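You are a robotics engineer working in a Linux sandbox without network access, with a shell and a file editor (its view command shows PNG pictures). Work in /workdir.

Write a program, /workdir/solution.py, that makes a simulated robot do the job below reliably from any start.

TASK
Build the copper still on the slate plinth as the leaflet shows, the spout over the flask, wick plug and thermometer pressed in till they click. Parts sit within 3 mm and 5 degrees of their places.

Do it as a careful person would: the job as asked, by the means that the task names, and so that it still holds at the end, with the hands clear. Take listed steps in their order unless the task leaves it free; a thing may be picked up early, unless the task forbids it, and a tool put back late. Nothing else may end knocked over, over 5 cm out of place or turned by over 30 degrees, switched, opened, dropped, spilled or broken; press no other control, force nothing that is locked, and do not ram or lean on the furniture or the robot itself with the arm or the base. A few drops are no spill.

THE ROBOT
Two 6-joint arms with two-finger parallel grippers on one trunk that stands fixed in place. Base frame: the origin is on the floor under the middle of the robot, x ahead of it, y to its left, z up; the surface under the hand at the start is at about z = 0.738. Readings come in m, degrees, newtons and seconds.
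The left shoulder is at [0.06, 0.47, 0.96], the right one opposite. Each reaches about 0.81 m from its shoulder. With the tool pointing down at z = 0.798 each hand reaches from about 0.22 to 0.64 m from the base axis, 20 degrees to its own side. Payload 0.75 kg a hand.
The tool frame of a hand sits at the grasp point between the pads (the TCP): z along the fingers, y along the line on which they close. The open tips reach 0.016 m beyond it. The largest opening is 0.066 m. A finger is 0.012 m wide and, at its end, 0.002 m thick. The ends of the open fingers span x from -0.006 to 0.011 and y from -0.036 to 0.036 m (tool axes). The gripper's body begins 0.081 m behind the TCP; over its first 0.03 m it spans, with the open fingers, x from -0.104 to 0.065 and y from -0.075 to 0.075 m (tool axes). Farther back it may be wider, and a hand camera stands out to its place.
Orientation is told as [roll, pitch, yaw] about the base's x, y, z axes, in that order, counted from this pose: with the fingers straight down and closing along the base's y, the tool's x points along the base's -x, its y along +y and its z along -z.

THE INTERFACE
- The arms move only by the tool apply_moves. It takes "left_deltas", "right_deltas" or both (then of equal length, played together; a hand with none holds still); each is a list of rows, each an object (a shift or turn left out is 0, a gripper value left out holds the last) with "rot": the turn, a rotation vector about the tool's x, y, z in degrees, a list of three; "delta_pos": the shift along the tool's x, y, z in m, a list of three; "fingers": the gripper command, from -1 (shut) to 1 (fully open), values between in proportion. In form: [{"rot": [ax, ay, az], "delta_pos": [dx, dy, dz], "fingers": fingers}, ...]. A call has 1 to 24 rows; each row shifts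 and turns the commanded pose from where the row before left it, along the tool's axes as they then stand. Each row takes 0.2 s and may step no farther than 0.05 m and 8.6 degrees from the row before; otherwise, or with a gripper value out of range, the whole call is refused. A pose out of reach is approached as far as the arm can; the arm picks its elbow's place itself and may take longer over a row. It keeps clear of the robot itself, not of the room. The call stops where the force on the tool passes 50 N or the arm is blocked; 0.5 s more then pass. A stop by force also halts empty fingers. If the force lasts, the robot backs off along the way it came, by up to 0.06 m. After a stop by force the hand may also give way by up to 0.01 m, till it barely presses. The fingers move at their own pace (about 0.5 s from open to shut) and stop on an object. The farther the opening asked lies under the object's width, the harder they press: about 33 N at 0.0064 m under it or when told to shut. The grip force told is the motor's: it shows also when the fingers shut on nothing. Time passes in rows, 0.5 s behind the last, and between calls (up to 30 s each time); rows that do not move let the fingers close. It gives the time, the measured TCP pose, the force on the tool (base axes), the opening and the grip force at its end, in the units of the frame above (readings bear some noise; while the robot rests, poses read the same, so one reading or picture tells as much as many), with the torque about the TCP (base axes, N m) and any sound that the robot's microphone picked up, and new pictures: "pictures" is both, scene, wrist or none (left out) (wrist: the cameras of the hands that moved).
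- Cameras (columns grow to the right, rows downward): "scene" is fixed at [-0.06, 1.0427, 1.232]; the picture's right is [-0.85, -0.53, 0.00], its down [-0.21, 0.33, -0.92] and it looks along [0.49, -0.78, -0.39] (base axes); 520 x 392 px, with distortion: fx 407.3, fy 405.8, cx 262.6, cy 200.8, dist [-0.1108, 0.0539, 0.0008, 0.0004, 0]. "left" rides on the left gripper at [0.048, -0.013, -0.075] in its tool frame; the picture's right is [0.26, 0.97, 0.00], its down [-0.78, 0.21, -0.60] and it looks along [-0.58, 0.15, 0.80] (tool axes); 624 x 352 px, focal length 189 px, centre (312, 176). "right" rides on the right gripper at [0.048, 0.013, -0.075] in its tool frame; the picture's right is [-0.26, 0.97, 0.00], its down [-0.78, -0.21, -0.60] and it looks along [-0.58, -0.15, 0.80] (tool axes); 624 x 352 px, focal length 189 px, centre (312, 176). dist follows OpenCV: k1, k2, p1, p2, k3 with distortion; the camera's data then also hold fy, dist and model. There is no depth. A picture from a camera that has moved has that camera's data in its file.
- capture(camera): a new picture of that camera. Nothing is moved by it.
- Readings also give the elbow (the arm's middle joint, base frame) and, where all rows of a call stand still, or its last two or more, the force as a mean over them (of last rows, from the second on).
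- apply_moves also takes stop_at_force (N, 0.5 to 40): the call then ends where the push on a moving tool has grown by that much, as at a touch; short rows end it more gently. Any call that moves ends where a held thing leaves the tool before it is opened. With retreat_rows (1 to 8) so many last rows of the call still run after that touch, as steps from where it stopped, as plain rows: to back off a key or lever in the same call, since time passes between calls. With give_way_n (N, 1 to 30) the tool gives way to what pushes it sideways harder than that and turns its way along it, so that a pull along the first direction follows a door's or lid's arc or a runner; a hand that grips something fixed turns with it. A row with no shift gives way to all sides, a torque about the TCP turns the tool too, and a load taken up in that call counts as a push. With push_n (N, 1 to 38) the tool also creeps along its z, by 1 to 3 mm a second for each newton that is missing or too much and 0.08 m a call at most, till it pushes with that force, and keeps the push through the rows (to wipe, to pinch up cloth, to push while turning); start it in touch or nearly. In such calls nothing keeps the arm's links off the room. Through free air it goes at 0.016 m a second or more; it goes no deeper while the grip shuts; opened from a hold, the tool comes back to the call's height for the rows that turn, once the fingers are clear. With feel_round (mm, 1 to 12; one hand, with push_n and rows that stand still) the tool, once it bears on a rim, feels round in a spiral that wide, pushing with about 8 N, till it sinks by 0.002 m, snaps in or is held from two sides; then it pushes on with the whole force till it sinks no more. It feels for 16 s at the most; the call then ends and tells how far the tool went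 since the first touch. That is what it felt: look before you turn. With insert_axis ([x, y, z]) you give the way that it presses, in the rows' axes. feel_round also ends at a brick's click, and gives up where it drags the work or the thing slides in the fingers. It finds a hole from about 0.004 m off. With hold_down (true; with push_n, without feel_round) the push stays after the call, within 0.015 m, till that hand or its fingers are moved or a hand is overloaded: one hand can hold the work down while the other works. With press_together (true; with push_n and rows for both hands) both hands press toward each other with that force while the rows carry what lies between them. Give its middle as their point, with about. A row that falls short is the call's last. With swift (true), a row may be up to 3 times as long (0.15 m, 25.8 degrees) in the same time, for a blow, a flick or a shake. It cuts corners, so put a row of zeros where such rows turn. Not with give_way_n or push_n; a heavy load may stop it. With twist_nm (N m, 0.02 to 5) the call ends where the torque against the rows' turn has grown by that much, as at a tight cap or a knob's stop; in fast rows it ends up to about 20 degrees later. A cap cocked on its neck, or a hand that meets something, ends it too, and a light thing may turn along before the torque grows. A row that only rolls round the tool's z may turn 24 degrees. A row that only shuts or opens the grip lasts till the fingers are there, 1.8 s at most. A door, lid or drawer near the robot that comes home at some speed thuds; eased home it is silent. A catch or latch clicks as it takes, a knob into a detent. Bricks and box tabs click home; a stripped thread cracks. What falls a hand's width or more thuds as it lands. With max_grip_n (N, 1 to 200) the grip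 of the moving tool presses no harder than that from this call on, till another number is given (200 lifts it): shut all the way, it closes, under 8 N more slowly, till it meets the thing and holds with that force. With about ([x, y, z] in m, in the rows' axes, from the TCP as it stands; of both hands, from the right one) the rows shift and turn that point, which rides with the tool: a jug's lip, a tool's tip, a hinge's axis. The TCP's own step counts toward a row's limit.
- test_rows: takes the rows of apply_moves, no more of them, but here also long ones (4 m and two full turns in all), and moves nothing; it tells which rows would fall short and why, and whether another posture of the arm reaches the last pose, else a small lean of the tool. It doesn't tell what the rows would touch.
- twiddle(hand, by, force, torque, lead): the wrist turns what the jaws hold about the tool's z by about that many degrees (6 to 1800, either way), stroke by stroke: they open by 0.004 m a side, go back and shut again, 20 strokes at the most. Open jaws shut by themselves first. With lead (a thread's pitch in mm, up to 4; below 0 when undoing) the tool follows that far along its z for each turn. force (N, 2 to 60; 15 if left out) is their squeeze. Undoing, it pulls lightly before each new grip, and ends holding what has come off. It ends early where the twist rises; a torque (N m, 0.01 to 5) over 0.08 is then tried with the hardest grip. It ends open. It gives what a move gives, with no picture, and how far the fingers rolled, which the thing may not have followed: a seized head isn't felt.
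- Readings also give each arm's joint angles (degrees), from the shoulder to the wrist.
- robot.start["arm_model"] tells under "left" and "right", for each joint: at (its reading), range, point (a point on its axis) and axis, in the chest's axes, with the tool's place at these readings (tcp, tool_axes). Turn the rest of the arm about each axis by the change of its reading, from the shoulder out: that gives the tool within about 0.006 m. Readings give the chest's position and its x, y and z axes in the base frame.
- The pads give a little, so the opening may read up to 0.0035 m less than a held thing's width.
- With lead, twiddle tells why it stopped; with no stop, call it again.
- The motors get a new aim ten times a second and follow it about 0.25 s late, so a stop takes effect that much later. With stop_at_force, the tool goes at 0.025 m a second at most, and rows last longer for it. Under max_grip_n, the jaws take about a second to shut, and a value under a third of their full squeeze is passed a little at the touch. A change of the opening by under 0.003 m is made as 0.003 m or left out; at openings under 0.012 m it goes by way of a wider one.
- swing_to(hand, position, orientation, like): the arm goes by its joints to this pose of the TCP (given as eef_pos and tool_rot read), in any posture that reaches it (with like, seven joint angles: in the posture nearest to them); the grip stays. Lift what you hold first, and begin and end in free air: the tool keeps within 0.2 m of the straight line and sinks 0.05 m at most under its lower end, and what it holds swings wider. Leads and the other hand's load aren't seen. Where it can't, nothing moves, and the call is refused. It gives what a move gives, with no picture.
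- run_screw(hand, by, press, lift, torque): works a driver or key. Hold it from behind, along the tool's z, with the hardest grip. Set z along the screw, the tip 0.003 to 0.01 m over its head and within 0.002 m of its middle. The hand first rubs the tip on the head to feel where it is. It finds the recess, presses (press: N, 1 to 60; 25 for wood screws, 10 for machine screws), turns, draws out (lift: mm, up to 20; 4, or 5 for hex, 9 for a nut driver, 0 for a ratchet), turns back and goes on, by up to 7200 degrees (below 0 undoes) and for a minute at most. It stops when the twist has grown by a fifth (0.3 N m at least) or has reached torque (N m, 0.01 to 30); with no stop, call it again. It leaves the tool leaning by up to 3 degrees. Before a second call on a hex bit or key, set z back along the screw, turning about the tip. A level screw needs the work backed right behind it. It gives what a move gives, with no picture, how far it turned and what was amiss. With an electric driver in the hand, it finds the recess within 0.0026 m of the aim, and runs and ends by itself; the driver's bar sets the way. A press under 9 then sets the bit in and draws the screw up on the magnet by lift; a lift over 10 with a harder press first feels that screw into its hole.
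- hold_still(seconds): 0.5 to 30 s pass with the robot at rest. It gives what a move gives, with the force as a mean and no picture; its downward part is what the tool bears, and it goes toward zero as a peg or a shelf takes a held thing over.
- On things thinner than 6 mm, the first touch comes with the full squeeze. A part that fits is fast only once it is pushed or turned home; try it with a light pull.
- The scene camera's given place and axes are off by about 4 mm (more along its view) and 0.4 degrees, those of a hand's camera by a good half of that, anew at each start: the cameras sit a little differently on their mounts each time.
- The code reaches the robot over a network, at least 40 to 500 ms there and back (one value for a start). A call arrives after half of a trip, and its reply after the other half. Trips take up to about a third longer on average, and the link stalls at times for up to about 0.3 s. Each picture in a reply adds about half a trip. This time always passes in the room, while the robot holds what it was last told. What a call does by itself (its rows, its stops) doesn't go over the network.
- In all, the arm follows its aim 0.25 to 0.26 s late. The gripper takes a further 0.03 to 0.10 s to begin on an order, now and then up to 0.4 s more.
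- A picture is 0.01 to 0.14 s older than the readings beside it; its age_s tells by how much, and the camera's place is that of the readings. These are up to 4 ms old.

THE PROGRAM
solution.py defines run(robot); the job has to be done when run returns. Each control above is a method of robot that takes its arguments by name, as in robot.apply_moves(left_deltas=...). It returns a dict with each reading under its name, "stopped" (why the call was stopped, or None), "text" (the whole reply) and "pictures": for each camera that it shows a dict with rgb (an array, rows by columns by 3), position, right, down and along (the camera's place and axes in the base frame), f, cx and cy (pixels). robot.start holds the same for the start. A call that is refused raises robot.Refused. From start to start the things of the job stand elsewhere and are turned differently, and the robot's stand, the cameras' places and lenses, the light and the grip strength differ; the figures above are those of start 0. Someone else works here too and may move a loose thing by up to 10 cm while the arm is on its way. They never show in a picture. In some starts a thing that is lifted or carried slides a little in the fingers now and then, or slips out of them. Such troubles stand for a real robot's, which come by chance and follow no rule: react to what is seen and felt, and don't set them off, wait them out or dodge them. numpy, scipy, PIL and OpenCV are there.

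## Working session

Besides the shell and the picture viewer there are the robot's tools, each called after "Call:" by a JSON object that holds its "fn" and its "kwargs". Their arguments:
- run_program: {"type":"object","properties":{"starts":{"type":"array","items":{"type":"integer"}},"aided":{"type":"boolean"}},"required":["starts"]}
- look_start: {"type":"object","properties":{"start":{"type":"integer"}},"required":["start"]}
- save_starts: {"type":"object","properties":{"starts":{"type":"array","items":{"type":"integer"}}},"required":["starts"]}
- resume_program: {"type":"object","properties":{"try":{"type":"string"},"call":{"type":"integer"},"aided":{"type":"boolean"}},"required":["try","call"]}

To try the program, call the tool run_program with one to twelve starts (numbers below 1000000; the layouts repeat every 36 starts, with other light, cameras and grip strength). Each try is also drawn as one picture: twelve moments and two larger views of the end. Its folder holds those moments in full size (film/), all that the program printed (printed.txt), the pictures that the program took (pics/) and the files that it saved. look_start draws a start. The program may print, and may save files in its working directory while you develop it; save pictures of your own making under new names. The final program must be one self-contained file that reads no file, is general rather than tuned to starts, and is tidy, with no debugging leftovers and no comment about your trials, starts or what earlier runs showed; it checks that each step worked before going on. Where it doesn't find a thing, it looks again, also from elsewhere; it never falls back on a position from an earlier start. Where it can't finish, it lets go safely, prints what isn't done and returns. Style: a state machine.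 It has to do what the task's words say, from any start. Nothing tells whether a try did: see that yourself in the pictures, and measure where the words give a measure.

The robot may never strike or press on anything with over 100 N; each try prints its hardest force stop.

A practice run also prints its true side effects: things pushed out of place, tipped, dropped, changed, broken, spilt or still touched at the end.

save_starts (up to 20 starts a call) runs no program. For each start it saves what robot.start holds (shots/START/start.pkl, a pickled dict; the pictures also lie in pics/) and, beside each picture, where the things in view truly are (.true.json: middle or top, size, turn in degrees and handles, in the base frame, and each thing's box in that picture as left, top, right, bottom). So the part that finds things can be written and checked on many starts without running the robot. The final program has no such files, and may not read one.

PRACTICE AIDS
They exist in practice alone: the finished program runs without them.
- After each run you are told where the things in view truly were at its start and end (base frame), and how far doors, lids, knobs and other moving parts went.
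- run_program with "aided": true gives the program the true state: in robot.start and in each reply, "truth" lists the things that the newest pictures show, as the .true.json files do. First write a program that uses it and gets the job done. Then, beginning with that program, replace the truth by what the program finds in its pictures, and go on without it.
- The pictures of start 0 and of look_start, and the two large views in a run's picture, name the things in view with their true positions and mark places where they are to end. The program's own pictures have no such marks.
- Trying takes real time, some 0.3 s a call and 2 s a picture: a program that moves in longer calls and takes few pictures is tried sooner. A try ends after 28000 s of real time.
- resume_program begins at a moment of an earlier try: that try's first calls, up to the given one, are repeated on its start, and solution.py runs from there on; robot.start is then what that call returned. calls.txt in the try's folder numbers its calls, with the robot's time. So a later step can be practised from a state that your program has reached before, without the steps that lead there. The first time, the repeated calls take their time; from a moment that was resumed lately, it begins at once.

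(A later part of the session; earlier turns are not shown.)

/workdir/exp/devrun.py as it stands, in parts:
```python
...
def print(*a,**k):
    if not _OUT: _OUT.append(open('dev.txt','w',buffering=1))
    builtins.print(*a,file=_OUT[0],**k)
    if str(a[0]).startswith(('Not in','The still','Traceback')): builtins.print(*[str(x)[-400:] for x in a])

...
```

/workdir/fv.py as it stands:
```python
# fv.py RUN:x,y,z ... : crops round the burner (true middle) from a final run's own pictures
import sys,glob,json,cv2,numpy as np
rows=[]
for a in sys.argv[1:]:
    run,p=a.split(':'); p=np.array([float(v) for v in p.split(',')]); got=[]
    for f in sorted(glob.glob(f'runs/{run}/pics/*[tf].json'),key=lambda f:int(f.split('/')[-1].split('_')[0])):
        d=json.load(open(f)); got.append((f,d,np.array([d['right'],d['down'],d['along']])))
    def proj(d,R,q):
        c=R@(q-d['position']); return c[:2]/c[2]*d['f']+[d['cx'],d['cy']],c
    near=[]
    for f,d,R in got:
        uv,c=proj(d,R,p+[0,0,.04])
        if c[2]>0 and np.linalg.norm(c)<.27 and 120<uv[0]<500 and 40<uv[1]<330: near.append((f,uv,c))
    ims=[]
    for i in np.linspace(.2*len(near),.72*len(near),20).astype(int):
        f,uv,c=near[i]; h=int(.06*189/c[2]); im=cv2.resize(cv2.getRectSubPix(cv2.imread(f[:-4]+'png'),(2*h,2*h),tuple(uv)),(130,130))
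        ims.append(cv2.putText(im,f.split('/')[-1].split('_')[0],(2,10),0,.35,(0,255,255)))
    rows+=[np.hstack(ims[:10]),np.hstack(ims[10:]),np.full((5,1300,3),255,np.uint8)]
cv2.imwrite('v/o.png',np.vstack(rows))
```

View /workdir/v/o.png

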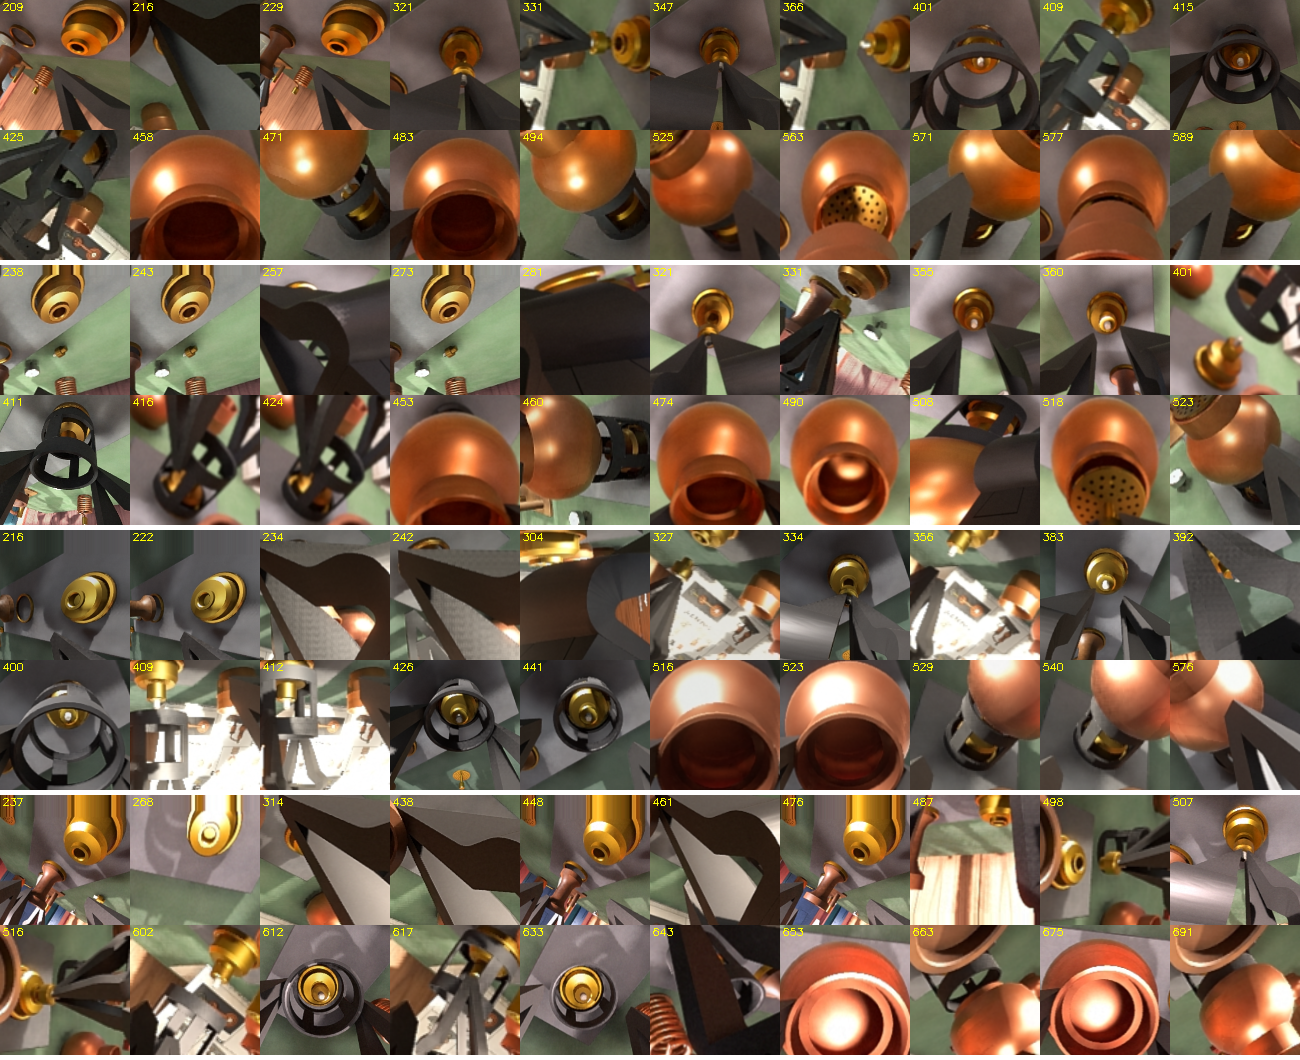

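Call:
{"fn": "run_program", "kwargs": {"starts": [23555,51973,20006,13136,47073]}}

```text
start 23555: the program ran to its end; ended at 1652 s after 869 calls; force stops 0; side effects: none; picture: runs/088_start23555/film.png
truly, at the start (base frame, m): slate plinth middle [0.458, -0.126, 0.747], turned -105.0 degrees; brass burner middle [0.293, -0.048, 0.747], turned -157.0 degrees; black stove ring middle [0.523, 0.119, 0.762], turned -10.0 degrees; copper boiler middle [0.525, 0.234, 0.773], turned -49.0 degrees; brass sieve middle [0.283, 0.068, 0.751], turned -86.0 degrees; copper column middle [0.409, 0.28, 0.758], turned 103.0 degrees; onion dome middle [0.313, 0.244, 0.765], turned -134.0 degrees; wooden pillar middle [0.267, -0.18, 0.774], turned 171.0 degrees; copper cooler middle [0.218, -0.464, 0.775], turned 75.0 degrees; cooling coil middle [0.253, -0.283, 0.78], turned -39.0 degrees; receiving flask middle [0.397, -0.393, 0.765], turned 172.0 degrees; swan neck pipe middle [0.627, -0.323, 0.786], turned -97.0 degrees; wick plug middle [0.293, -0.468, 0.743], turned 105.0 degrees; round thermometer middle [0.536, -0.393, 0.747], turned -85.0 degrees; pipe holder middle [0.603, -0.321, 0.766], turned -97.0 degrees; knurled spindle middle [0.459, 0.41, 0.784], turned -97.0 degrees
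truly, at the end (base frame, m): slate plinth middle [0.457, -0.126, 0.747], turned -105.0 degrees; brass burner middle [0.479, -0.043, 0.767], turned -172.0 degrees; black stove ring middle [0.479, -0.043, 0.782], turned -23.0 degrees; copper boiler middle [0.479, -0.043, 0.843], turned -118.0 degrees; copper column middle [0.479, -0.043, 0.898], turned -167.0 degrees; onion dome middle [0.479, -0.044, 0.945], turned -60.0 degrees; wooden pillar middle [0.448, -0.16, 0.794], turned 156.0 degrees; copper cooler middle [0.442, -0.182, 0.869], turned -105.0 degrees; cooling coil middle [0.449, -0.16, 0.886], turned -45.0 degrees; receiving flask middle [0.429, -0.23, 0.785], turned -168.0 degrees; swan neck pipe middle [0.465, -0.101, 0.964], turned -104.0 degrees; round thermometer middle [0.479, -0.044, 1.006], turned 19.0 degrees; knurled spindle middle [0.459, 0.41, 0.784], turned -97.0 degrees; black thumb nut middle [0.384, 0.505, 0.75], turned -97.0 degrees; black hand wheel middle [0.375, 0.427, 0.749], turned -97.0 degrees; brass spacer middle [0.468, 0.485, 0.764], turned -97.0 degrees
The still is built.

start 51973: the program ran to its end; ended at 1681 s after 983 calls; force stops 0; side effects: none; picture: runs/088_start51973/film.png
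truly, at the start (base frame, m): slate plinth middle [0.49, -0.178, 0.756], turned -97.0 degrees; brass burner middle [0.611, 0.206, 0.757], turned -40.0 degrees; black stove ring middle [0.503, 0.235, 0.772], turned 63.0 degrees; copper boiler middle [0.533, 0.085, 0.783], turned 86.0 degrees; brass sieve middle [0.338, -0.09, 0.76], turned 180.0 degrees; copper column middle [0.63, -0.152, 0.768], turned -143.0 degrees; onion dome middle [0.364, 0.18, 0.775], turned -117.0 degrees; wooden pillar middle [0.372, -0.53, 0.784], turned 81.0 degrees; copper cooler middle [0.285, -0.521, 0.784], turned 71.0 degrees; cooling coil middle [0.347, -0.414, 0.79], turned -158.0 degrees; receiving flask middle [0.75, -0.427, 0.774], turned 13.0 degrees; swan neck pipe middle [0.554, -0.476, 0.796], turned -97.0 degrees; wick plug middle [0.497, -0.471, 0.76], turned 138.0 degrees; round thermometer middle [0.38, -0.287, 0.756], turned 5.0 degrees; pipe holder middle [0.529, -0.474, 0.776], turned -97.0 degrees; knurled spindle middle [0.501, 0.373, 0.793], turned -95.0 degrees
truly, at the end (base frame, m): slate plinth middle [0.49, -0.178, 0.756], turned -97.0 degrees; brass burner middle [0.5, -0.094, 0.777], turned -30.0 degrees; black stove ring middle [0.5, -0.094, 0.792], turned -23.0 degrees; copper boiler middle [0.501, -0.093, 0.853], turned 28.0 degrees; copper column middle [0.501, -0.093, 0.908], turned -132.0 degrees; onion dome middle [0.5, -0.094, 0.955], turned -142.0 degrees; wooden pillar middle [0.485, -0.213, 0.804], turned 123.0 degrees; copper cooler middle [0.482, -0.235, 0.878], turned -97.0 degrees; cooling coil middle [0.485, -0.212, 0.895], turned -137.0 degrees; receiving flask middle [0.476, -0.286, 0.794], turned -31.0 degrees; swan neck pipe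 middle [0.493, -0.153, 0.973], turned -98.0 degrees; round thermometer middle [0.501, -0.094, 1.015], turned 68.0 degrees; black thumb nut middle [0.424, 0.465, 0.76], turned -95.0 degrees; black thumb nut middle [0.429, 0.53, 0.76], turned -95.0 degrees; black hand wheel middle [0.417, 0.388, 0.759], turned -95.0 degrees; knurled spindle middle [0.501, 0.373, 0.793], turned -95.0 degrees
The still is built.

start 20006: the program ran to its end; ended at 1558 s after 862 calls; force stops 0; side effects: none; picture: runs/088_start20006/film.png
truly, at the start (base frame, m): slate plinth middle [0.413, -0.066, 0.749], turned -82.0 degrees; brass burner middle [0.244, 0.38, 0.749], turned 149.0 degrees; black stove ring middle [0.603, -0.059, 0.764], turned -165.0 degrees; copper boiler middle [0.411, 0.164, 0.775], turned -73.0 degrees; brass sieve middle [0.255, 0.013, 0.753], turned -15.0 degrees; copper column middle [0.29, 0.247, 0.76], turned 76.0 degrees; onion dome middle [0.429, 0.337, 0.767], turned 136.0 degrees; wooden pillar middle [0.273, -0.254, 0.776], turned -4.0 degrees; copper cooler middle [0.385, -0.303, 0.777], turned -11.0 degrees; cooling coil middle [0.269, -0.34, 0.782], turned 17.0 degrees; receiving flask middle [0.232, -0.076, 0.767], turned 47.0 degrees; swan neck pipe middle [0.604, -0.344, 0.788], turned -101.0 degrees; wick plug middle [0.52, -0.092, 0.745], turned 75.0 degrees; round thermometer middle [0.293, -0.493, 0.749], turned -153.0 degrees; leaflet middle [0.595, 0.363, 0.868], turned -86.0 degrees; knurled spindle middle [0.3, 0.47, 0.786], turned -85.0 degrees
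truly, at the end (base frame, m): slate plinth middle [0.413, -0.066, 0.749], turned -82.0 degrees; brass burner middle [0.401, 0.019, 0.769], turned 55.0 degrees; black stove ring middle [0.402, 0.018, 0.784], turned -169.0 degrees; copper boiler middle [0.402, 0.019, 0.845], turned -85.0 degrees; copper column middle [0.402, 0.019, 0.9], turned 134.0 degrees; onion dome middle [0.402, 0.019, 0.947], turned 103.0 degrees; wooden pillar middle [0.418, -0.101, 0.796], turned -3.0 degrees; copper cooler middle [0.421, -0.123, 0.871], turned -83.0 degrees; cooling coil middle [0.417, -0.1, 0.888], turned 31.0 degrees; receiving flask middle [0.427, -0.172, 0.787], turned 27.0 degrees; swan neck pipe middle [0.41, -0.04, 0.966], turned -83.0 degrees; round thermometer middle [0.402, 0.019, 1.008], turned 155.0 degrees; knurled spindle middle [0.3, 0.47, 0.786], turned -85.0 degrees; brass spacer middle [0.294, 0.545, 0.766], turned -85.0 degrees; black hand wheel middle [0.215, 0.47, 0.751], turned -85.0 degrees; black thumb nut middle [0.208, 0.548, 0.752], turned -85.0 degrees
The still is built.

start 13136: the program ran to its end; ended at 2154 s after 1154 calls; force stops 0; side effects: none; picture: runs/088_start13136/film.png
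truly, at the start (base frame, m): slate plinth middle [0.545, -0.021, 0.749], turned -169.0 degrees; brass burner middle [0.462, 0.176, 0.75], turned 57.0 degrees; black stove ring middle [0.243, 0.208, 0.765], turned -174.0 degrees; copper boiler middle [0.47, 0.288, 0.776], turned 99.0 degrees; brass sieve middle [0.272, 0.082, 0.753], turned -100.0 degrees; copper column middle [0.367, 0.135, 0.761], turned 180.0 degrees; onion dome middle [0.343, 0.343, 0.768], turned 21.0 degrees; wooden pillar middle [0.274, -0.221, 0.777], turned -146.0 degrees; copper cooler middle [0.333, -0.428, 0.777], turned -108.0 degrees; cooling coil middle [0.595, -0.191, 0.783], turned 131.0 degrees; receiving flask middle [0.325, -0.001, 0.767], turned 166.0 degrees; swan neck pipe middle [0.482, -0.344, 0.789], turned -90.0 degrees; wick plug middle [0.587, -0.324, 0.745], turned -134.0 degrees; round thermometer middle [0.575, -0.394, 0.749], turned 82.0 degrees; knurled spindle middle [0.353, 0.456, 0.786], turned -89.0 degrees; black hand wheel middle [0.268, 0.461, 0.752], turned -89.0 degrees
truly, at the end (base frame, m): slate plinth middle [0.511, -0.051, 0.749], turned 171.0 degrees; brass burner middle [0.594, -0.065, 0.77], turned -60.0 degrees; black stove ring middle [0.595, -0.064, 0.785], turned 119.0 degrees; copper boiler middle [0.595, -0.064, 0.846], turned 153.0 degrees; copper column middle [0.595, -0.063, 0.901], turned 153.0 degrees; onion dome middle [0.596, -0.063, 0.948], turned -53.0 degrees; wooden pillar middle [0.476, -0.046, 0.797], turned -151.0 degrees; copper cooler middle [0.454, -0.043, 0.871], turned 172.0 degrees; cooling coil middle [0.477, -0.045, 0.888], turned 150.0 degrees; receiving flask middle [0.405, -0.033, 0.787], turned 158.0 degrees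; swan neck pipe middle [0.537, -0.054, 0.966], turned 172.0 degrees; wick plug middle [0.594, -0.065, 0.789], turned 163.0 degrees; round thermometer middle [0.595, -0.063, 1.008], turned 54.0 degrees; knurled spindle middle [0.353, 0.456, 0.786], turned -89.0 degrees; brass spacer middle [0.351, 0.531, 0.766], turned -89.0 degrees; black hand wheel middle [0.268, 0.461, 0.752], turned -89.0 degrees
trouble: the sieve is not where it was
The still is built.

start 47073: the program ran to its end; ended at 2761 s after 1718 calls; force stops 0; side effects: none; picture: runs/088_start47073/film.png
truly, at the start (base frame, m): slate plinth middle [0.632, -0.08, 0.754], turned -157.0 degrees; brass burner middle [0.276, 0.138, 0.755], turned -159.0 degrees; black stove ring middle [0.364, 0.069, 0.77], turned 76.0 degrees; copper boiler middle [0.516, 0.304, 0.781], turned 16.0 degrees; brass sieve middle [0.389, 0.286, 0.758], turned -45.0 degrees; copper column middle [0.304, -0.131, 0.766], turned -170.0 degrees; onion dome middle [0.296, 0.318, 0.773], turned 106.0 degrees; wooden pillar middle [0.282, -0.262, 0.782], turned -172.0 degrees; copper cooler middle [0.307, -0.487, 0.782], turned -119.0 degrees; cooling coil middle [0.368, -0.275, 0.788], turned -27.0 degrees; receiving flask middle [0.68, -0.398, 0.772], turned 36.0 degrees; swan neck pipe middle [0.506, -0.432, 0.794], turned -101.0 degrees; wick plug middle [0.422, -0.054, 0.75], turned 160.0 degrees; round thermometer middle [0.356, -0.39, 0.754], turned -57.0 degrees; knurled spindle middle [0.414, 0.417, 0.791], turned -92.0 degrees; black hand wheel middle [0.329, 0.427, 0.757], turned -92.0 degrees
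truly, at the end (base frame, m): slate plinth middle [0.597, -0.078, 0.754], turned -180.0 degrees; brass burner middle [0.681, -0.078, 0.775], turned 131.0 degrees; black stove ring middle [0.682, -0.077, 0.79], turned 14.0 degrees; copper boiler middle [0.681, -0.077, 0.851], turned -99.0 degrees; copper column middle [0.682, -0.077, 0.906], turned 88.0 degrees; onion dome middle [0.682, -0.077, 0.953], turned 2.0 degrees; wooden pillar middle [0.562, -0.079, 0.802], turned 124.0 degrees; copper cooler middle [0.539, -0.079, 0.876], turned -178.0 degrees; cooling coil middle [0.562, -0.078, 0.893], turned -67.0 degrees; receiving flask middle [0.488, -0.079, 0.792], turned 72.0 degrees; swan neck pipe middle [0.623, -0.078, 0.972], turned -179.0 degrees; round thermometer middle [0.682, -0.077, 1.014], turned 124.0 degrees; knurled spindle middle [0.414, 0.417, 0.791], turned -92.0 degrees; black thumb nut middle [0.331, 0.505, 0.758], turned -92.0 degrees; black hand wheel middle [0.329, 0.427, 0.757], turned -92.0 degrees; brass spacer middle [0.416, 0.492, 0.771], turned -92.0 degrees
trouble: the right arm fell short (stopped in row 3 (right hand): the held thing left the tool; the commanded pose is now the measured one)
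trouble: the stove can't be set down as it is held
trouble: the thermometer does not go in
trouble: the thermometer has not stayed where it was put
The still is built.
```

```bash
cd /workdir && sed -i 's/np.linspace(.2\*len(near),.72\*len(near),20)/np.linspace(.36*len(near),.84*len(near),24)/; s/(130,130)/(108,108)/; s/ims\[:10\]/ims[:12]/; s/ims\[10:\]/ims[12:]/; s/(5,1300,3)/(5,1296,3)/; s/p+\[0,0,.04\]/p+[0,0,.06]/; s/h=int(.06\*189/h=int(.07*189/' fv.py && python fv.py 088_start23555:.479,-.043,.767 088_start51973:.5,-.094,.777 088_start20006:.401,.019,.769 088_start13136:.594,-.065,.77 088_start47073:.681,-.078,.775
```

```text
(no output)
```

Call:
{"fn": "run_program", "kwargs": {"starts": [9763,67832,2795,20773,53122]}}

```text
start 9763: the program ran to its end; ended at 1408 s after 956 calls; force stops 0; side effects: none; picture: runs/089_start9763/film.png
truly, at the start (base frame, m): slate plinth middle [0.494, 0.022, 0.759], turned 86.0 degrees; brass burner middle [0.342, 0.085, 0.759], turned -8.0 degrees; black stove ring middle [0.636, 0.022, 0.774], turned -132.0 degrees; copper boiler middle [0.593, 0.241, 0.785], turned 78.0 degrees; brass sieve middle [0.386, 0.278, 0.763], turned -62.0 degrees; copper column middle [0.577, 0.359, 0.77], turned -59.0 degrees; onion dome middle [0.345, 0.376, 0.777], turned -41.0 degrees; wooden pillar middle [0.325, -0.017, 0.786], turned 133.0 degrees; copper cooler middle [0.321, -0.421, 0.787], turned -16.0 degrees; cooling coil middle [0.38, -0.26, 0.792], turned 60.0 degrees; receiving flask middle [0.617, -0.466, 0.776], turned 133.0 degrees; swan neck pipe middle [0.507, -0.338, 0.798], turned -94.0 degrees; wick plug middle [0.637, -0.259, 0.755], turned -176.0 degrees; round thermometer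 middle [0.598, -0.198, 0.759], turned 49.0 degrees; knurled spindle middle [0.508, 0.495, 0.796], turned -96.0 degrees; pipe holder middle [0.482, -0.336, 0.778], turned -94.0 degrees
truly, at the end (base frame, m): slate plinth middle [0.494, 0.022, 0.759], turned 86.0 degrees; brass burner middle [0.488, -0.062, 0.779], turned -27.0 degrees; black stove ring middle [0.488, -0.062, 0.794], turned -123.0 degrees; copper boiler middle [0.488, -0.061, 0.855], turned 28.0 degrees; copper column middle [0.488, -0.061, 0.91], turned -148.0 degrees; onion dome middle [0.488, -0.061, 0.957], turned -158.0 degrees; wooden pillar middle [0.497, 0.058, 0.806], turned 151.0 degrees; copper cooler middle [0.499, 0.081, 0.881], turned 85.0 degrees; cooling coil middle [0.497, 0.058, 0.897], turned 145.0 degrees; receiving flask middle [0.502, 0.13, 0.796], turned -154.0 degrees; swan neck pipe middle [0.493, -0.002, 0.976], turned 86.0 degrees; round thermometer middle [0.489, -0.061, 1.018], turned 70.0 degrees; black hand wheel middle [0.424, 0.511, 0.761], turned -96.0 degrees; knurled spindle middle [0.508, 0.495, 0.796], turned -96.0 degrees; black thumb nut middle [0.432, 0.589, 0.762], turned -96.0 degrees; peg board middle [0.471, 0.575, 0.771], turned -96.0 degrees
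The still is built.

start 67832: the program ran to its end; ended at 1340 s after 937 calls; force stops 0; side effects: none; picture: runs/089_start67832/film.png
truly, at the start (base frame, m): slate plinth middle [0.463, -0.055, 0.748], turned -93.0 degrees; brass burner middle [0.312, 0.079, 0.748], turned 63.0 degrees; black stove ring middle [0.532, 0.367, 0.763], turned -143.0 degrees; copper boiler middle [0.321, 0.32, 0.774], turned -173.0 degrees; brass sieve middle [0.406, 0.254, 0.752], turned -97.0 degrees; copper column middle [0.567, 0.165, 0.759], turned 3.0 degrees; onion dome middle [0.475, 0.237, 0.766], turned 179.0 degrees; wooden pillar middle [0.296, -0.007, 0.775], turned -81.0 degrees; copper cooler middle [0.3, -0.458, 0.776], turned 55.0 degrees; cooling coil middle [0.368, -0.281, 0.781], turned -151.0 degrees; receiving flask middle [0.73, -0.3, 0.765], turned 57.0 degrees; swan neck pipe middle [0.508, -0.403, 0.787], turned -93.0 degrees; wick plug middle [0.588, -0.127, 0.744], turned 92.0 degrees; round thermometer middle [0.332, -0.129, 0.748], turned 119.0 degrees; pipe holder middle [0.483, -0.403, 0.767], turned -93.0 degrees; knurled spindle middle [0.435, 0.459, 0.785], turned -92.0 degrees
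truly, at the end (base frame, m): slate plinth middle [0.462, -0.055, 0.748], turned -92.0 degrees; brass burner middle [0.466, 0.029, 0.768], turned 74.0 degrees; black stove ring middle [0.466, 0.029, 0.783], turned -179.0 degrees; copper boiler middle [0.467, 0.029, 0.844], turned 86.0 degrees; copper column middle [0.466, 0.029, 0.899], turned -15.0 degrees; onion dome middle [0.467, 0.029, 0.946], turned 154.0 degrees; wooden pillar middle [0.46, -0.091, 0.795], turned -101.0 degrees; copper cooler middle [0.459, -0.114, 0.87], turned -93.0 degrees; cooling coil middle [0.461, -0.091, 0.887], turned -140.0 degrees; receiving flask middle [0.457, -0.163, 0.785], turned 35.0 degrees; swan neck pipe middle [0.463, -0.03, 0.965], turned -93.0 degrees; wick plug middle [0.466, 0.029, 0.787], turned 172.0 degrees; round thermometer middle [0.466, 0.03, 1.007], turned 137.0 degrees; knurled spindle middle [0.435, 0.459, 0.785], turned -92.0 degrees; black hand wheel middle [0.35, 0.469, 0.75], turned -92.0 degrees; black thumb nut middle [0.354, 0.547, 0.751], turned -92.0 degrees
The still is built.

start 2795: the program ran to its end; ended at 1395 s after 945 calls; force stops 0; side effects: none; picture: runs/089_start2795/film.png
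truly, at the start (base frame, m): slate plinth middle [0.393, 0.092, 0.758], turned -78.0 degrees; brass burner middle [0.258, 0.121, 0.759], turned -18.0 degrees; black stove ring middle [0.244, -0.018, 0.774], turned -9.0 degrees; copper boiler middle [0.402, 0.408, 0.785], turned -10.0 degrees; brass sieve middle [0.314, 0.317, 0.762], turned 9.0 degrees; copper column middle [0.225, 0.399, 0.77], turned -117.0 degrees; onion dome middle [0.225, 0.301, 0.777], turned 119.0 degrees; wooden pillar middle [0.648, -0.008, 0.786], turned 64.0 degrees; copper cooler middle [0.324, -0.379, 0.786], turned 9.0 degrees; cooling coil middle [0.37, -0.235, 0.792], turned 165.0 degrees; receiving flask middle [0.369, -0.124, 0.776], turned 136.0 degrees; swan neck pipe middle [0.593, -0.287, 0.798], turned -96.0 degrees; wick plug middle [0.251, -0.118, 0.754], turned -107.0 degrees; round thermometer middle [0.633, -0.369, 0.758], turned 115.0 degrees; leaflet middle [0.656, 0.306, 0.877], turned -88.0 degrees; knurled spindle middle [0.342, 0.519, 0.795], turned -86.0 degrees
truly, at the end (base frame, m): slate plinth middle [0.393, 0.093, 0.758], turned -77.0 degrees; black stove ring middle [0.374, 0.177, 0.794], turned 16.0 degrees; copper boiler middle [0.374, 0.178, 0.855], turned -44.0 degrees; copper column middle [0.374, 0.178, 0.91], turned -136.0 degrees; onion dome middle [0.375, 0.178, 0.957], turned 122.0 degrees; wooden pillar middle [0.401, 0.06, 0.806], turned 165.0 degrees; copper cooler middle [0.405, 0.038, 0.88], turned -80.0 degrees; cooling coil middle [0.401, 0.061, 0.897], turned -93.0 degrees; receiving flask middle [0.416, -0.012, 0.796], turned 140.0 degrees; swan neck pipe middle [0.388, 0.12, 0.975], turned -77.0 degrees; round thermometer middle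 [0.375, 0.178, 1.017], turned -134.0 degrees; knurled spindle middle [0.342, 0.519, 0.795], turned -86.0 degrees; black hand wheel middle [0.257, 0.52, 0.761], turned -86.0 degrees; brass spacer middle [0.336, 0.594, 0.775], turned -86.0 degrees; black thumb nut middle [0.251, 0.597, 0.762], turned -86.0 degrees; peg board middle [0.292, 0.59, 0.771], turned -86.0 degrees
The still is built.

start 20773: the program ran to its end; ended at 1496 s after 885 calls; force stops 0; side effects: none; picture: runs/089_start20773/film.png
truly, at the start (base frame, m): slate plinth middle [0.39, -0.073, 0.749], turned -81.0 degrees; brass burner middle [0.203, 0.331, 0.749], turned -105.0 degrees; black stove ring middle [0.469, 0.29, 0.764], turned 13.0 degrees; copper boiler middle [0.32, 0.323, 0.775], turned -54.0 degrees; brass sieve middle [0.216, 0.052, 0.753], turned -157.0 degrees; copper column middle [0.499, 0.033, 0.76], turned -172.0 degrees; onion dome middle [0.366, 0.196, 0.767], turned 99.0 degrees; wooden pillar middle [0.251, -0.088, 0.776], turned -78.0 degrees; copper cooler middle [0.28, -0.348, 0.777], turned -174.0 degrees; cooling coil middle [0.266, -0.214, 0.782], turned -119.0 degrees; receiving flask middle [0.551, -0.268, 0.766], turned -74.0 degrees; swan neck pipe middle [0.449, -0.386, 0.788], turned -81.0 degrees; wick plug middle [0.584, -0.33, 0.745], turned -15.0 degrees; round thermometer middle [0.559, -0.196, 0.749], turned -104.0 degrees; pipe holder middle [0.425, -0.39, 0.768], turned -81.0 degrees; knurled spindle middle [0.325, 0.438, 0.786], turned -86.0 degrees
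truly, at the end (base frame, m): slate plinth middle [0.39, -0.073, 0.749], turned -81.0 degrees; brass burner middle [0.378, 0.011, 0.769], turned -39.0 degrees; black stove ring middle [0.378, 0.011, 0.784], turned -20.0 degrees; copper boiler middle [0.377, 0.011, 0.845], turned -84.0 degrees; copper column middle [0.377, 0.011, 0.9], turned -178.0 degrees; onion dome middle [0.378, 0.011, 0.947], turned 85.0 degrees; wooden pillar middle [0.395, -0.108, 0.796], turned -94.0 degrees; copper cooler middle [0.399, -0.131, 0.871], turned -80.0 degrees; cooling coil middle [0.394, -0.108, 0.887], turned -123.0 degrees; swan neck pipe middle [0.386, -0.047, 0.966], turned -82.0 degrees; round thermometer middle [0.378, 0.011, 1.008], turned -78.0 degrees; knurled spindle middle [0.325, 0.438, 0.786], turned -86.0 degrees; brass spacer middle [0.32, 0.513, 0.766], turned -86.0 degrees; black hand wheel middle [0.239, 0.44, 0.751], turned -86.0 degrees; black thumb nut middle [0.234, 0.517, 0.752], turned -86.0 degrees; brass spacer middle [0.315, 0.583, 0.766], turned -86.0 degrees
The still is built.

start 53122: the program ran to its end; ended at 1308 s after 922 calls; force stops 0; side effects: none; picture: runs/089_start53122/film.png
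truly, at the start (base frame, m): slate plinth middle [0.407, -0.119, 0.762], turned -90.0 degrees; brass burner middle [0.524, 0.297, 0.762], turned -50.0 degrees; black stove ring middle [0.473, 0.171, 0.777], turned -133.0 degrees; copper boiler middle [0.596, -0.02, 0.788], turned 61.0 degrees; brass sieve middle [0.282, -0.053, 0.766], turned 169.0 degrees; copper column middle [0.28, 0.182, 0.773], turned -18.0 degrees; onion dome middle [0.3, 0.303, 0.78], turned -6.0 degrees; wooden pillar middle [0.298, 0.072, 0.789], turned -72.0 degrees; copper cooler middle [0.257, -0.19, 0.79], turned 136.0 degrees; cooling coil middle [0.286, -0.341, 0.795], turned 57.0 degrees; receiving flask middle [0.255, -0.43, 0.779], turned -125.0 degrees; swan neck pipe middle [0.47, -0.407, 0.801], turned -93.0 degrees; wick plug middle [0.576, -0.118, 0.758], turned -73.0 degrees; round thermometer middle [0.547, -0.43, 0.762], turned -94.0 degrees; pipe holder middle [0.445, -0.406, 0.781], turned -93.0 degrees; knurled spindle middle [0.396, 0.431, 0.799], turned -92.0 degrees
truly, at the end (base frame, m): slate plinth middle [0.407, -0.119, 0.762], turned -90.0 degrees; black stove ring middle [0.407, -0.034, 0.797], turned -155.0 degrees; copper boiler middle [0.406, -0.034, 0.858], turned 72.0 degrees; copper column middle [0.407, -0.034, 0.913], turned 45.0 degrees; onion dome middle [0.407, -0.034, 0.96], turned -125.0 degrees; wooden pillar middle [0.407, -0.154, 0.809], turned -96.0 degrees; copper cooler middle [0.406, -0.176, 0.884], turned -91.0 degrees; cooling coil middle [0.406, -0.153, 0.9], turned 68.0 degrees; receiving flask middle [0.407, -0.226, 0.799], turned -103.0 degrees; swan neck pipe middle [0.406, -0.092, 0.979], turned -91.0 degrees; round thermometer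 middle [0.407, -0.033, 1.021], turned -152.0 degrees; knurled spindle middle [0.396, 0.431, 0.799], turned -92.0 degrees; black hand wheel middle [0.311, 0.441, 0.764], turned -92.0 degrees; black thumb nut middle [0.314, 0.519, 0.765], turned -92.0 degrees; brass spacer middle [0.399, 0.506, 0.779], turned -92.0 degrees; black thumb nut middle [0.317, 0.584, 0.765], turned -92.0 degrees
The still is built.
```

View /workdir/v/o.png

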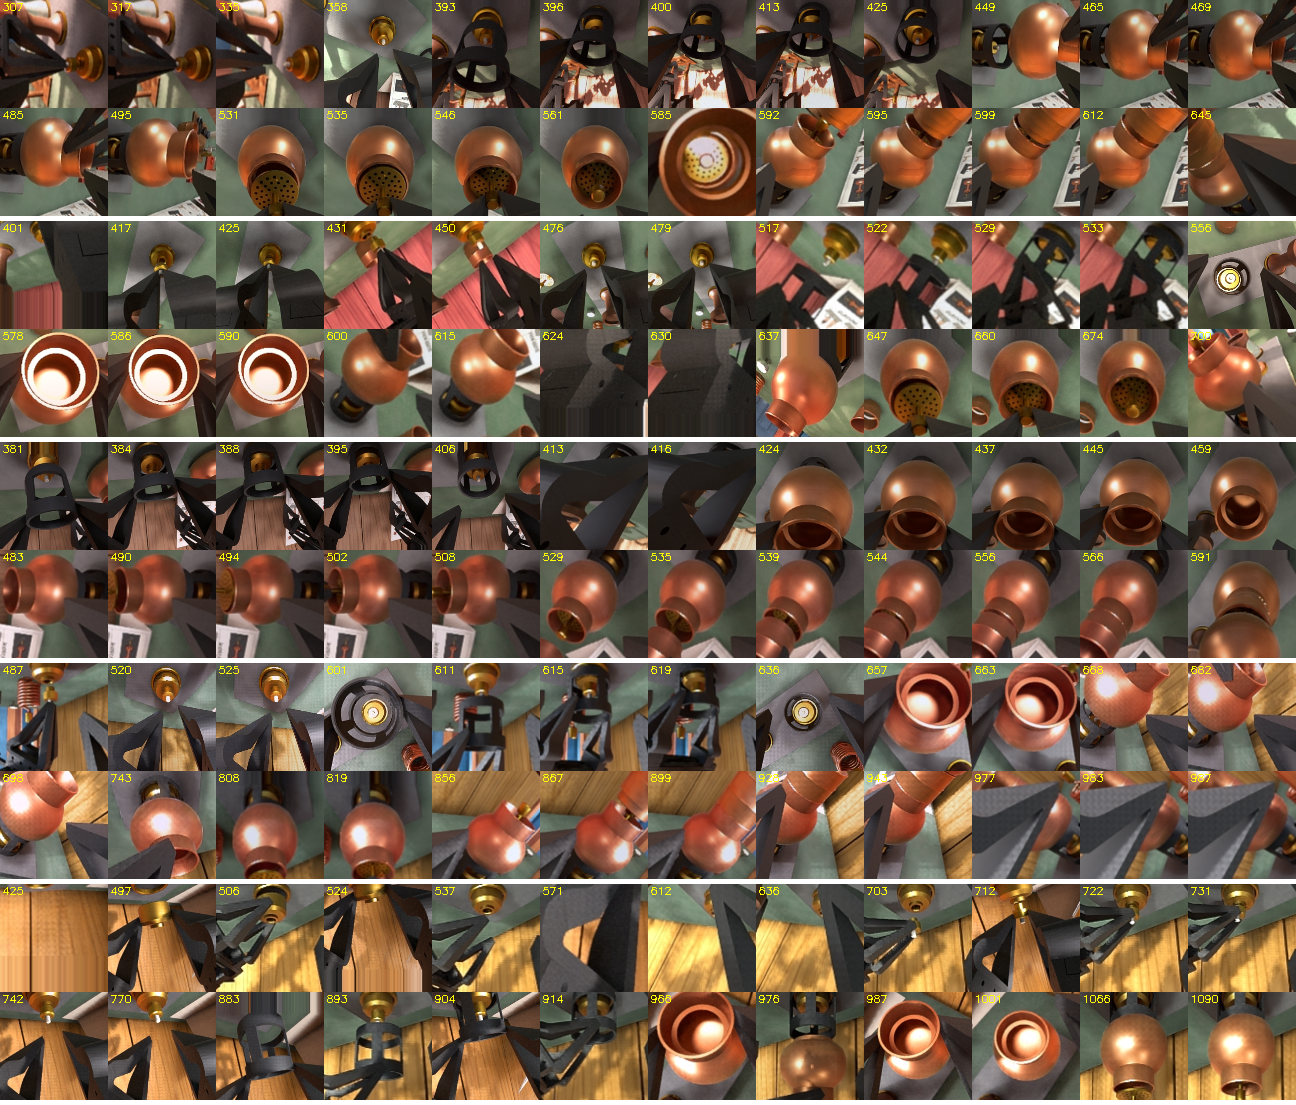

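```bash
cd /workdir && cp solution.py old/final_ctx20.py && cp src/*.py old/src_ctx20/ && cat > fz.py <<'EOF'
# offsets from the end truth of the final runs (mm): plinth x y z turn | burner stove boiler column dome pillar cooler coil flask pipe thermometer (x y z) | cooler, pipe turn
import numpy as np
D='''15096 426 -14 757 -94|433 70 777,432 71 792,432 70 853,432 71 908,432 71 955,424 -49 804,423 -72 878,425 -48 895,417 -122 794,429 13 974,432 72 1016|-94 -93
19791 455 -145 755 -86|449 -60 776,449 -61 791,449 -61 852,449 -61 907,449 -61 954,458 -180 803,458 -202 877,458 -180 894,462 -252 793,453 -121 972,449 -62 1014|-86 -86
52235 451 -2 757 -86|445 83 778,444 83 793,444 83 854,444 83 909,444 83 956,453 -37 805,455 -60 879,452 -38 896,458 -109 795,448 23 975,444 82 1017|-84 -86
21990 490 -51 750 -95|497 33 771,497 34 786,497 35 847,498 35 902,498 35 949,486 -86 798,484 -108 872,487 -84 889,480 -159 788,493 -24 968,499 35 1010|-97 -96
23555 457 -126 747 -105|479 -43 767,479 -43 782,479 -43 843,479 -43 898,479 -44 945,448 -160 794,442 -182 869,449 -160 886,429 -230 785,465 -101 964,479 -44 1006|-105 -104
51973 490 -178 756 -97|500 -94 777,500 -94 792,501 -93 853,501 -93 908,500 -94 955,485 -213 804,482 -235 878,485 -212 895,476 -286 794,493 -153 973,501 -94 1015|-97 -98
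20006 413 -66 749 -82|401 19 769,402 18 784,402 19 845,402 19 900,402 19 947,418 -101 796,421 -123 871,417 -100 888,427 -172 787,410 -40 966,402 19 1008|-83 -83
13136 511 -51 749 171|594 -65 770,595 -64 785,595 -64 846,595 -63 901,596 -63 948,476 -46 797,454 -43 871,477 -45 888,405 -33 787,537 -54 966,595 -63 1008|172 172
47073 597 -78 754 -180|681 -78 775,682 -77 790,681 -77 851,682 -77 906,682 -77 953,562 -79 802,539 -79 876,562 -78 893,488 -79 792,623 -78 972,682 -77 1014|-178 -179
9763 494 22 759 86|488 -62 779,488 -62 794,488 -61 855,488 -61 910,488 -61 957,497 58 806,499 81 881,497 58 897,502 130 796,493 -2 976,489 -61 1018|85 86
67832 462 -55 748 -92|466 29 768,466 29 783,467 29 844,466 29 899,467 29 946,460 -91 795,459 -114 870,461 -91 887,457 -163 785,463 -30 965,466 30 1007|-93 -93
2795 393 93 758 -77|nan nan nan,374 177 794,374 178 855,374 178 910,375 178 957,401 60 806,405 38 880,401 61 897,416 -12 796,388 120 975,375 178 1017|-80 -77
20773 390 -73 749 -81|378 11 769,378 11 784,377 11 845,377 11 900,378 11 947,395 -108 796,399 -131 871,394 -108 887,nan nan nan,386 -47 966,378 11 1008|-80 -82
53122 407 -119 762 -90|nan nan nan,407 -34 797,406 -34 858,407 -34 913,407 -34 960,407 -154 809,406 -176 884,406 -153 900,407 -226 799,406 -92 979,407 -33 1021|-91 -91
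'''
N='burner stove boiler column dome pillar cooler coil flask pipe thermometer'.split()
X=np.array([-85,-85,-85,-85,-85,35,57.5,35,108,-25.8,-85]); Z=np.array([20.5,35.5,96.5,151.5,198.5,47.5,121.9,138.6,37.6,217.4,259.2])
for l in D.strip().split('\n'):
    a,b,c=l.split('|'); s,x,y,z,t=map(float,a.split()); P=np.array([p.split() for p in b.split(',')],float)
    e=np.linalg.norm(P-np.c_[x+X*np.cos(np.radians(t)),y+X*np.sin(np.radians(t)),z+Z],axis=1)
    print(int(s),'worst %.1f mm'%np.nanmax(e),N[np.nanargmax(e)],'turns',[float(v)-t for v in c.split()])
EOF
python fz.py
```

```text
15096 worst 1.8 mm coil turns [0.0, 1.0]
19791 worst 1.8 mm thermometer turns [0.0, 0.0]
52235 worst 1.8 mm coil turns [2.0, 0.0]
21990 worst 2.2 mm thermometer turns [-2.0, -1.0]
23555 worst 1.4 mm pipe turns [0.0, 1.0]
51973 worst 1.2 mm flask turns [0.0, -1.0]
20006 worst 1.5 mm flask turns [-1.0, -1.0]
13136 worst 1.7 mm dome turns [1.0, 1.0]
47073 worst 1.5 mm boiler turns [2.0, 1.0]
9763 worst 2.0 mm thermometer turns [-1.0, 0.0]
67832 worst 2.3 mm boiler turns [-1.0, -1.0]
2795 worst 2.5 mm dome turns [-3.0, 0.0]
20773 worst 1.6 mm coil turns [1.0, -1.0]
53122 worst 1.6 mm pipe turns [-1.0, -1.0]
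```

```bash
cd /workdir && python fv.py 089_start9763:.488,-.062,.779 089_start67832:.466,.029,.768 089_start2795:.374,.177,.779 089_start20773:.378,.011,.769 089_start53122:.407,-.034,.782; cmp solution.py runs/089_start9763/solution.py && python -c "print([n%36 for n in (17263,18604,23223,34072,57461)])"
```

```text
[19, 28, 3, 16, 5]
```

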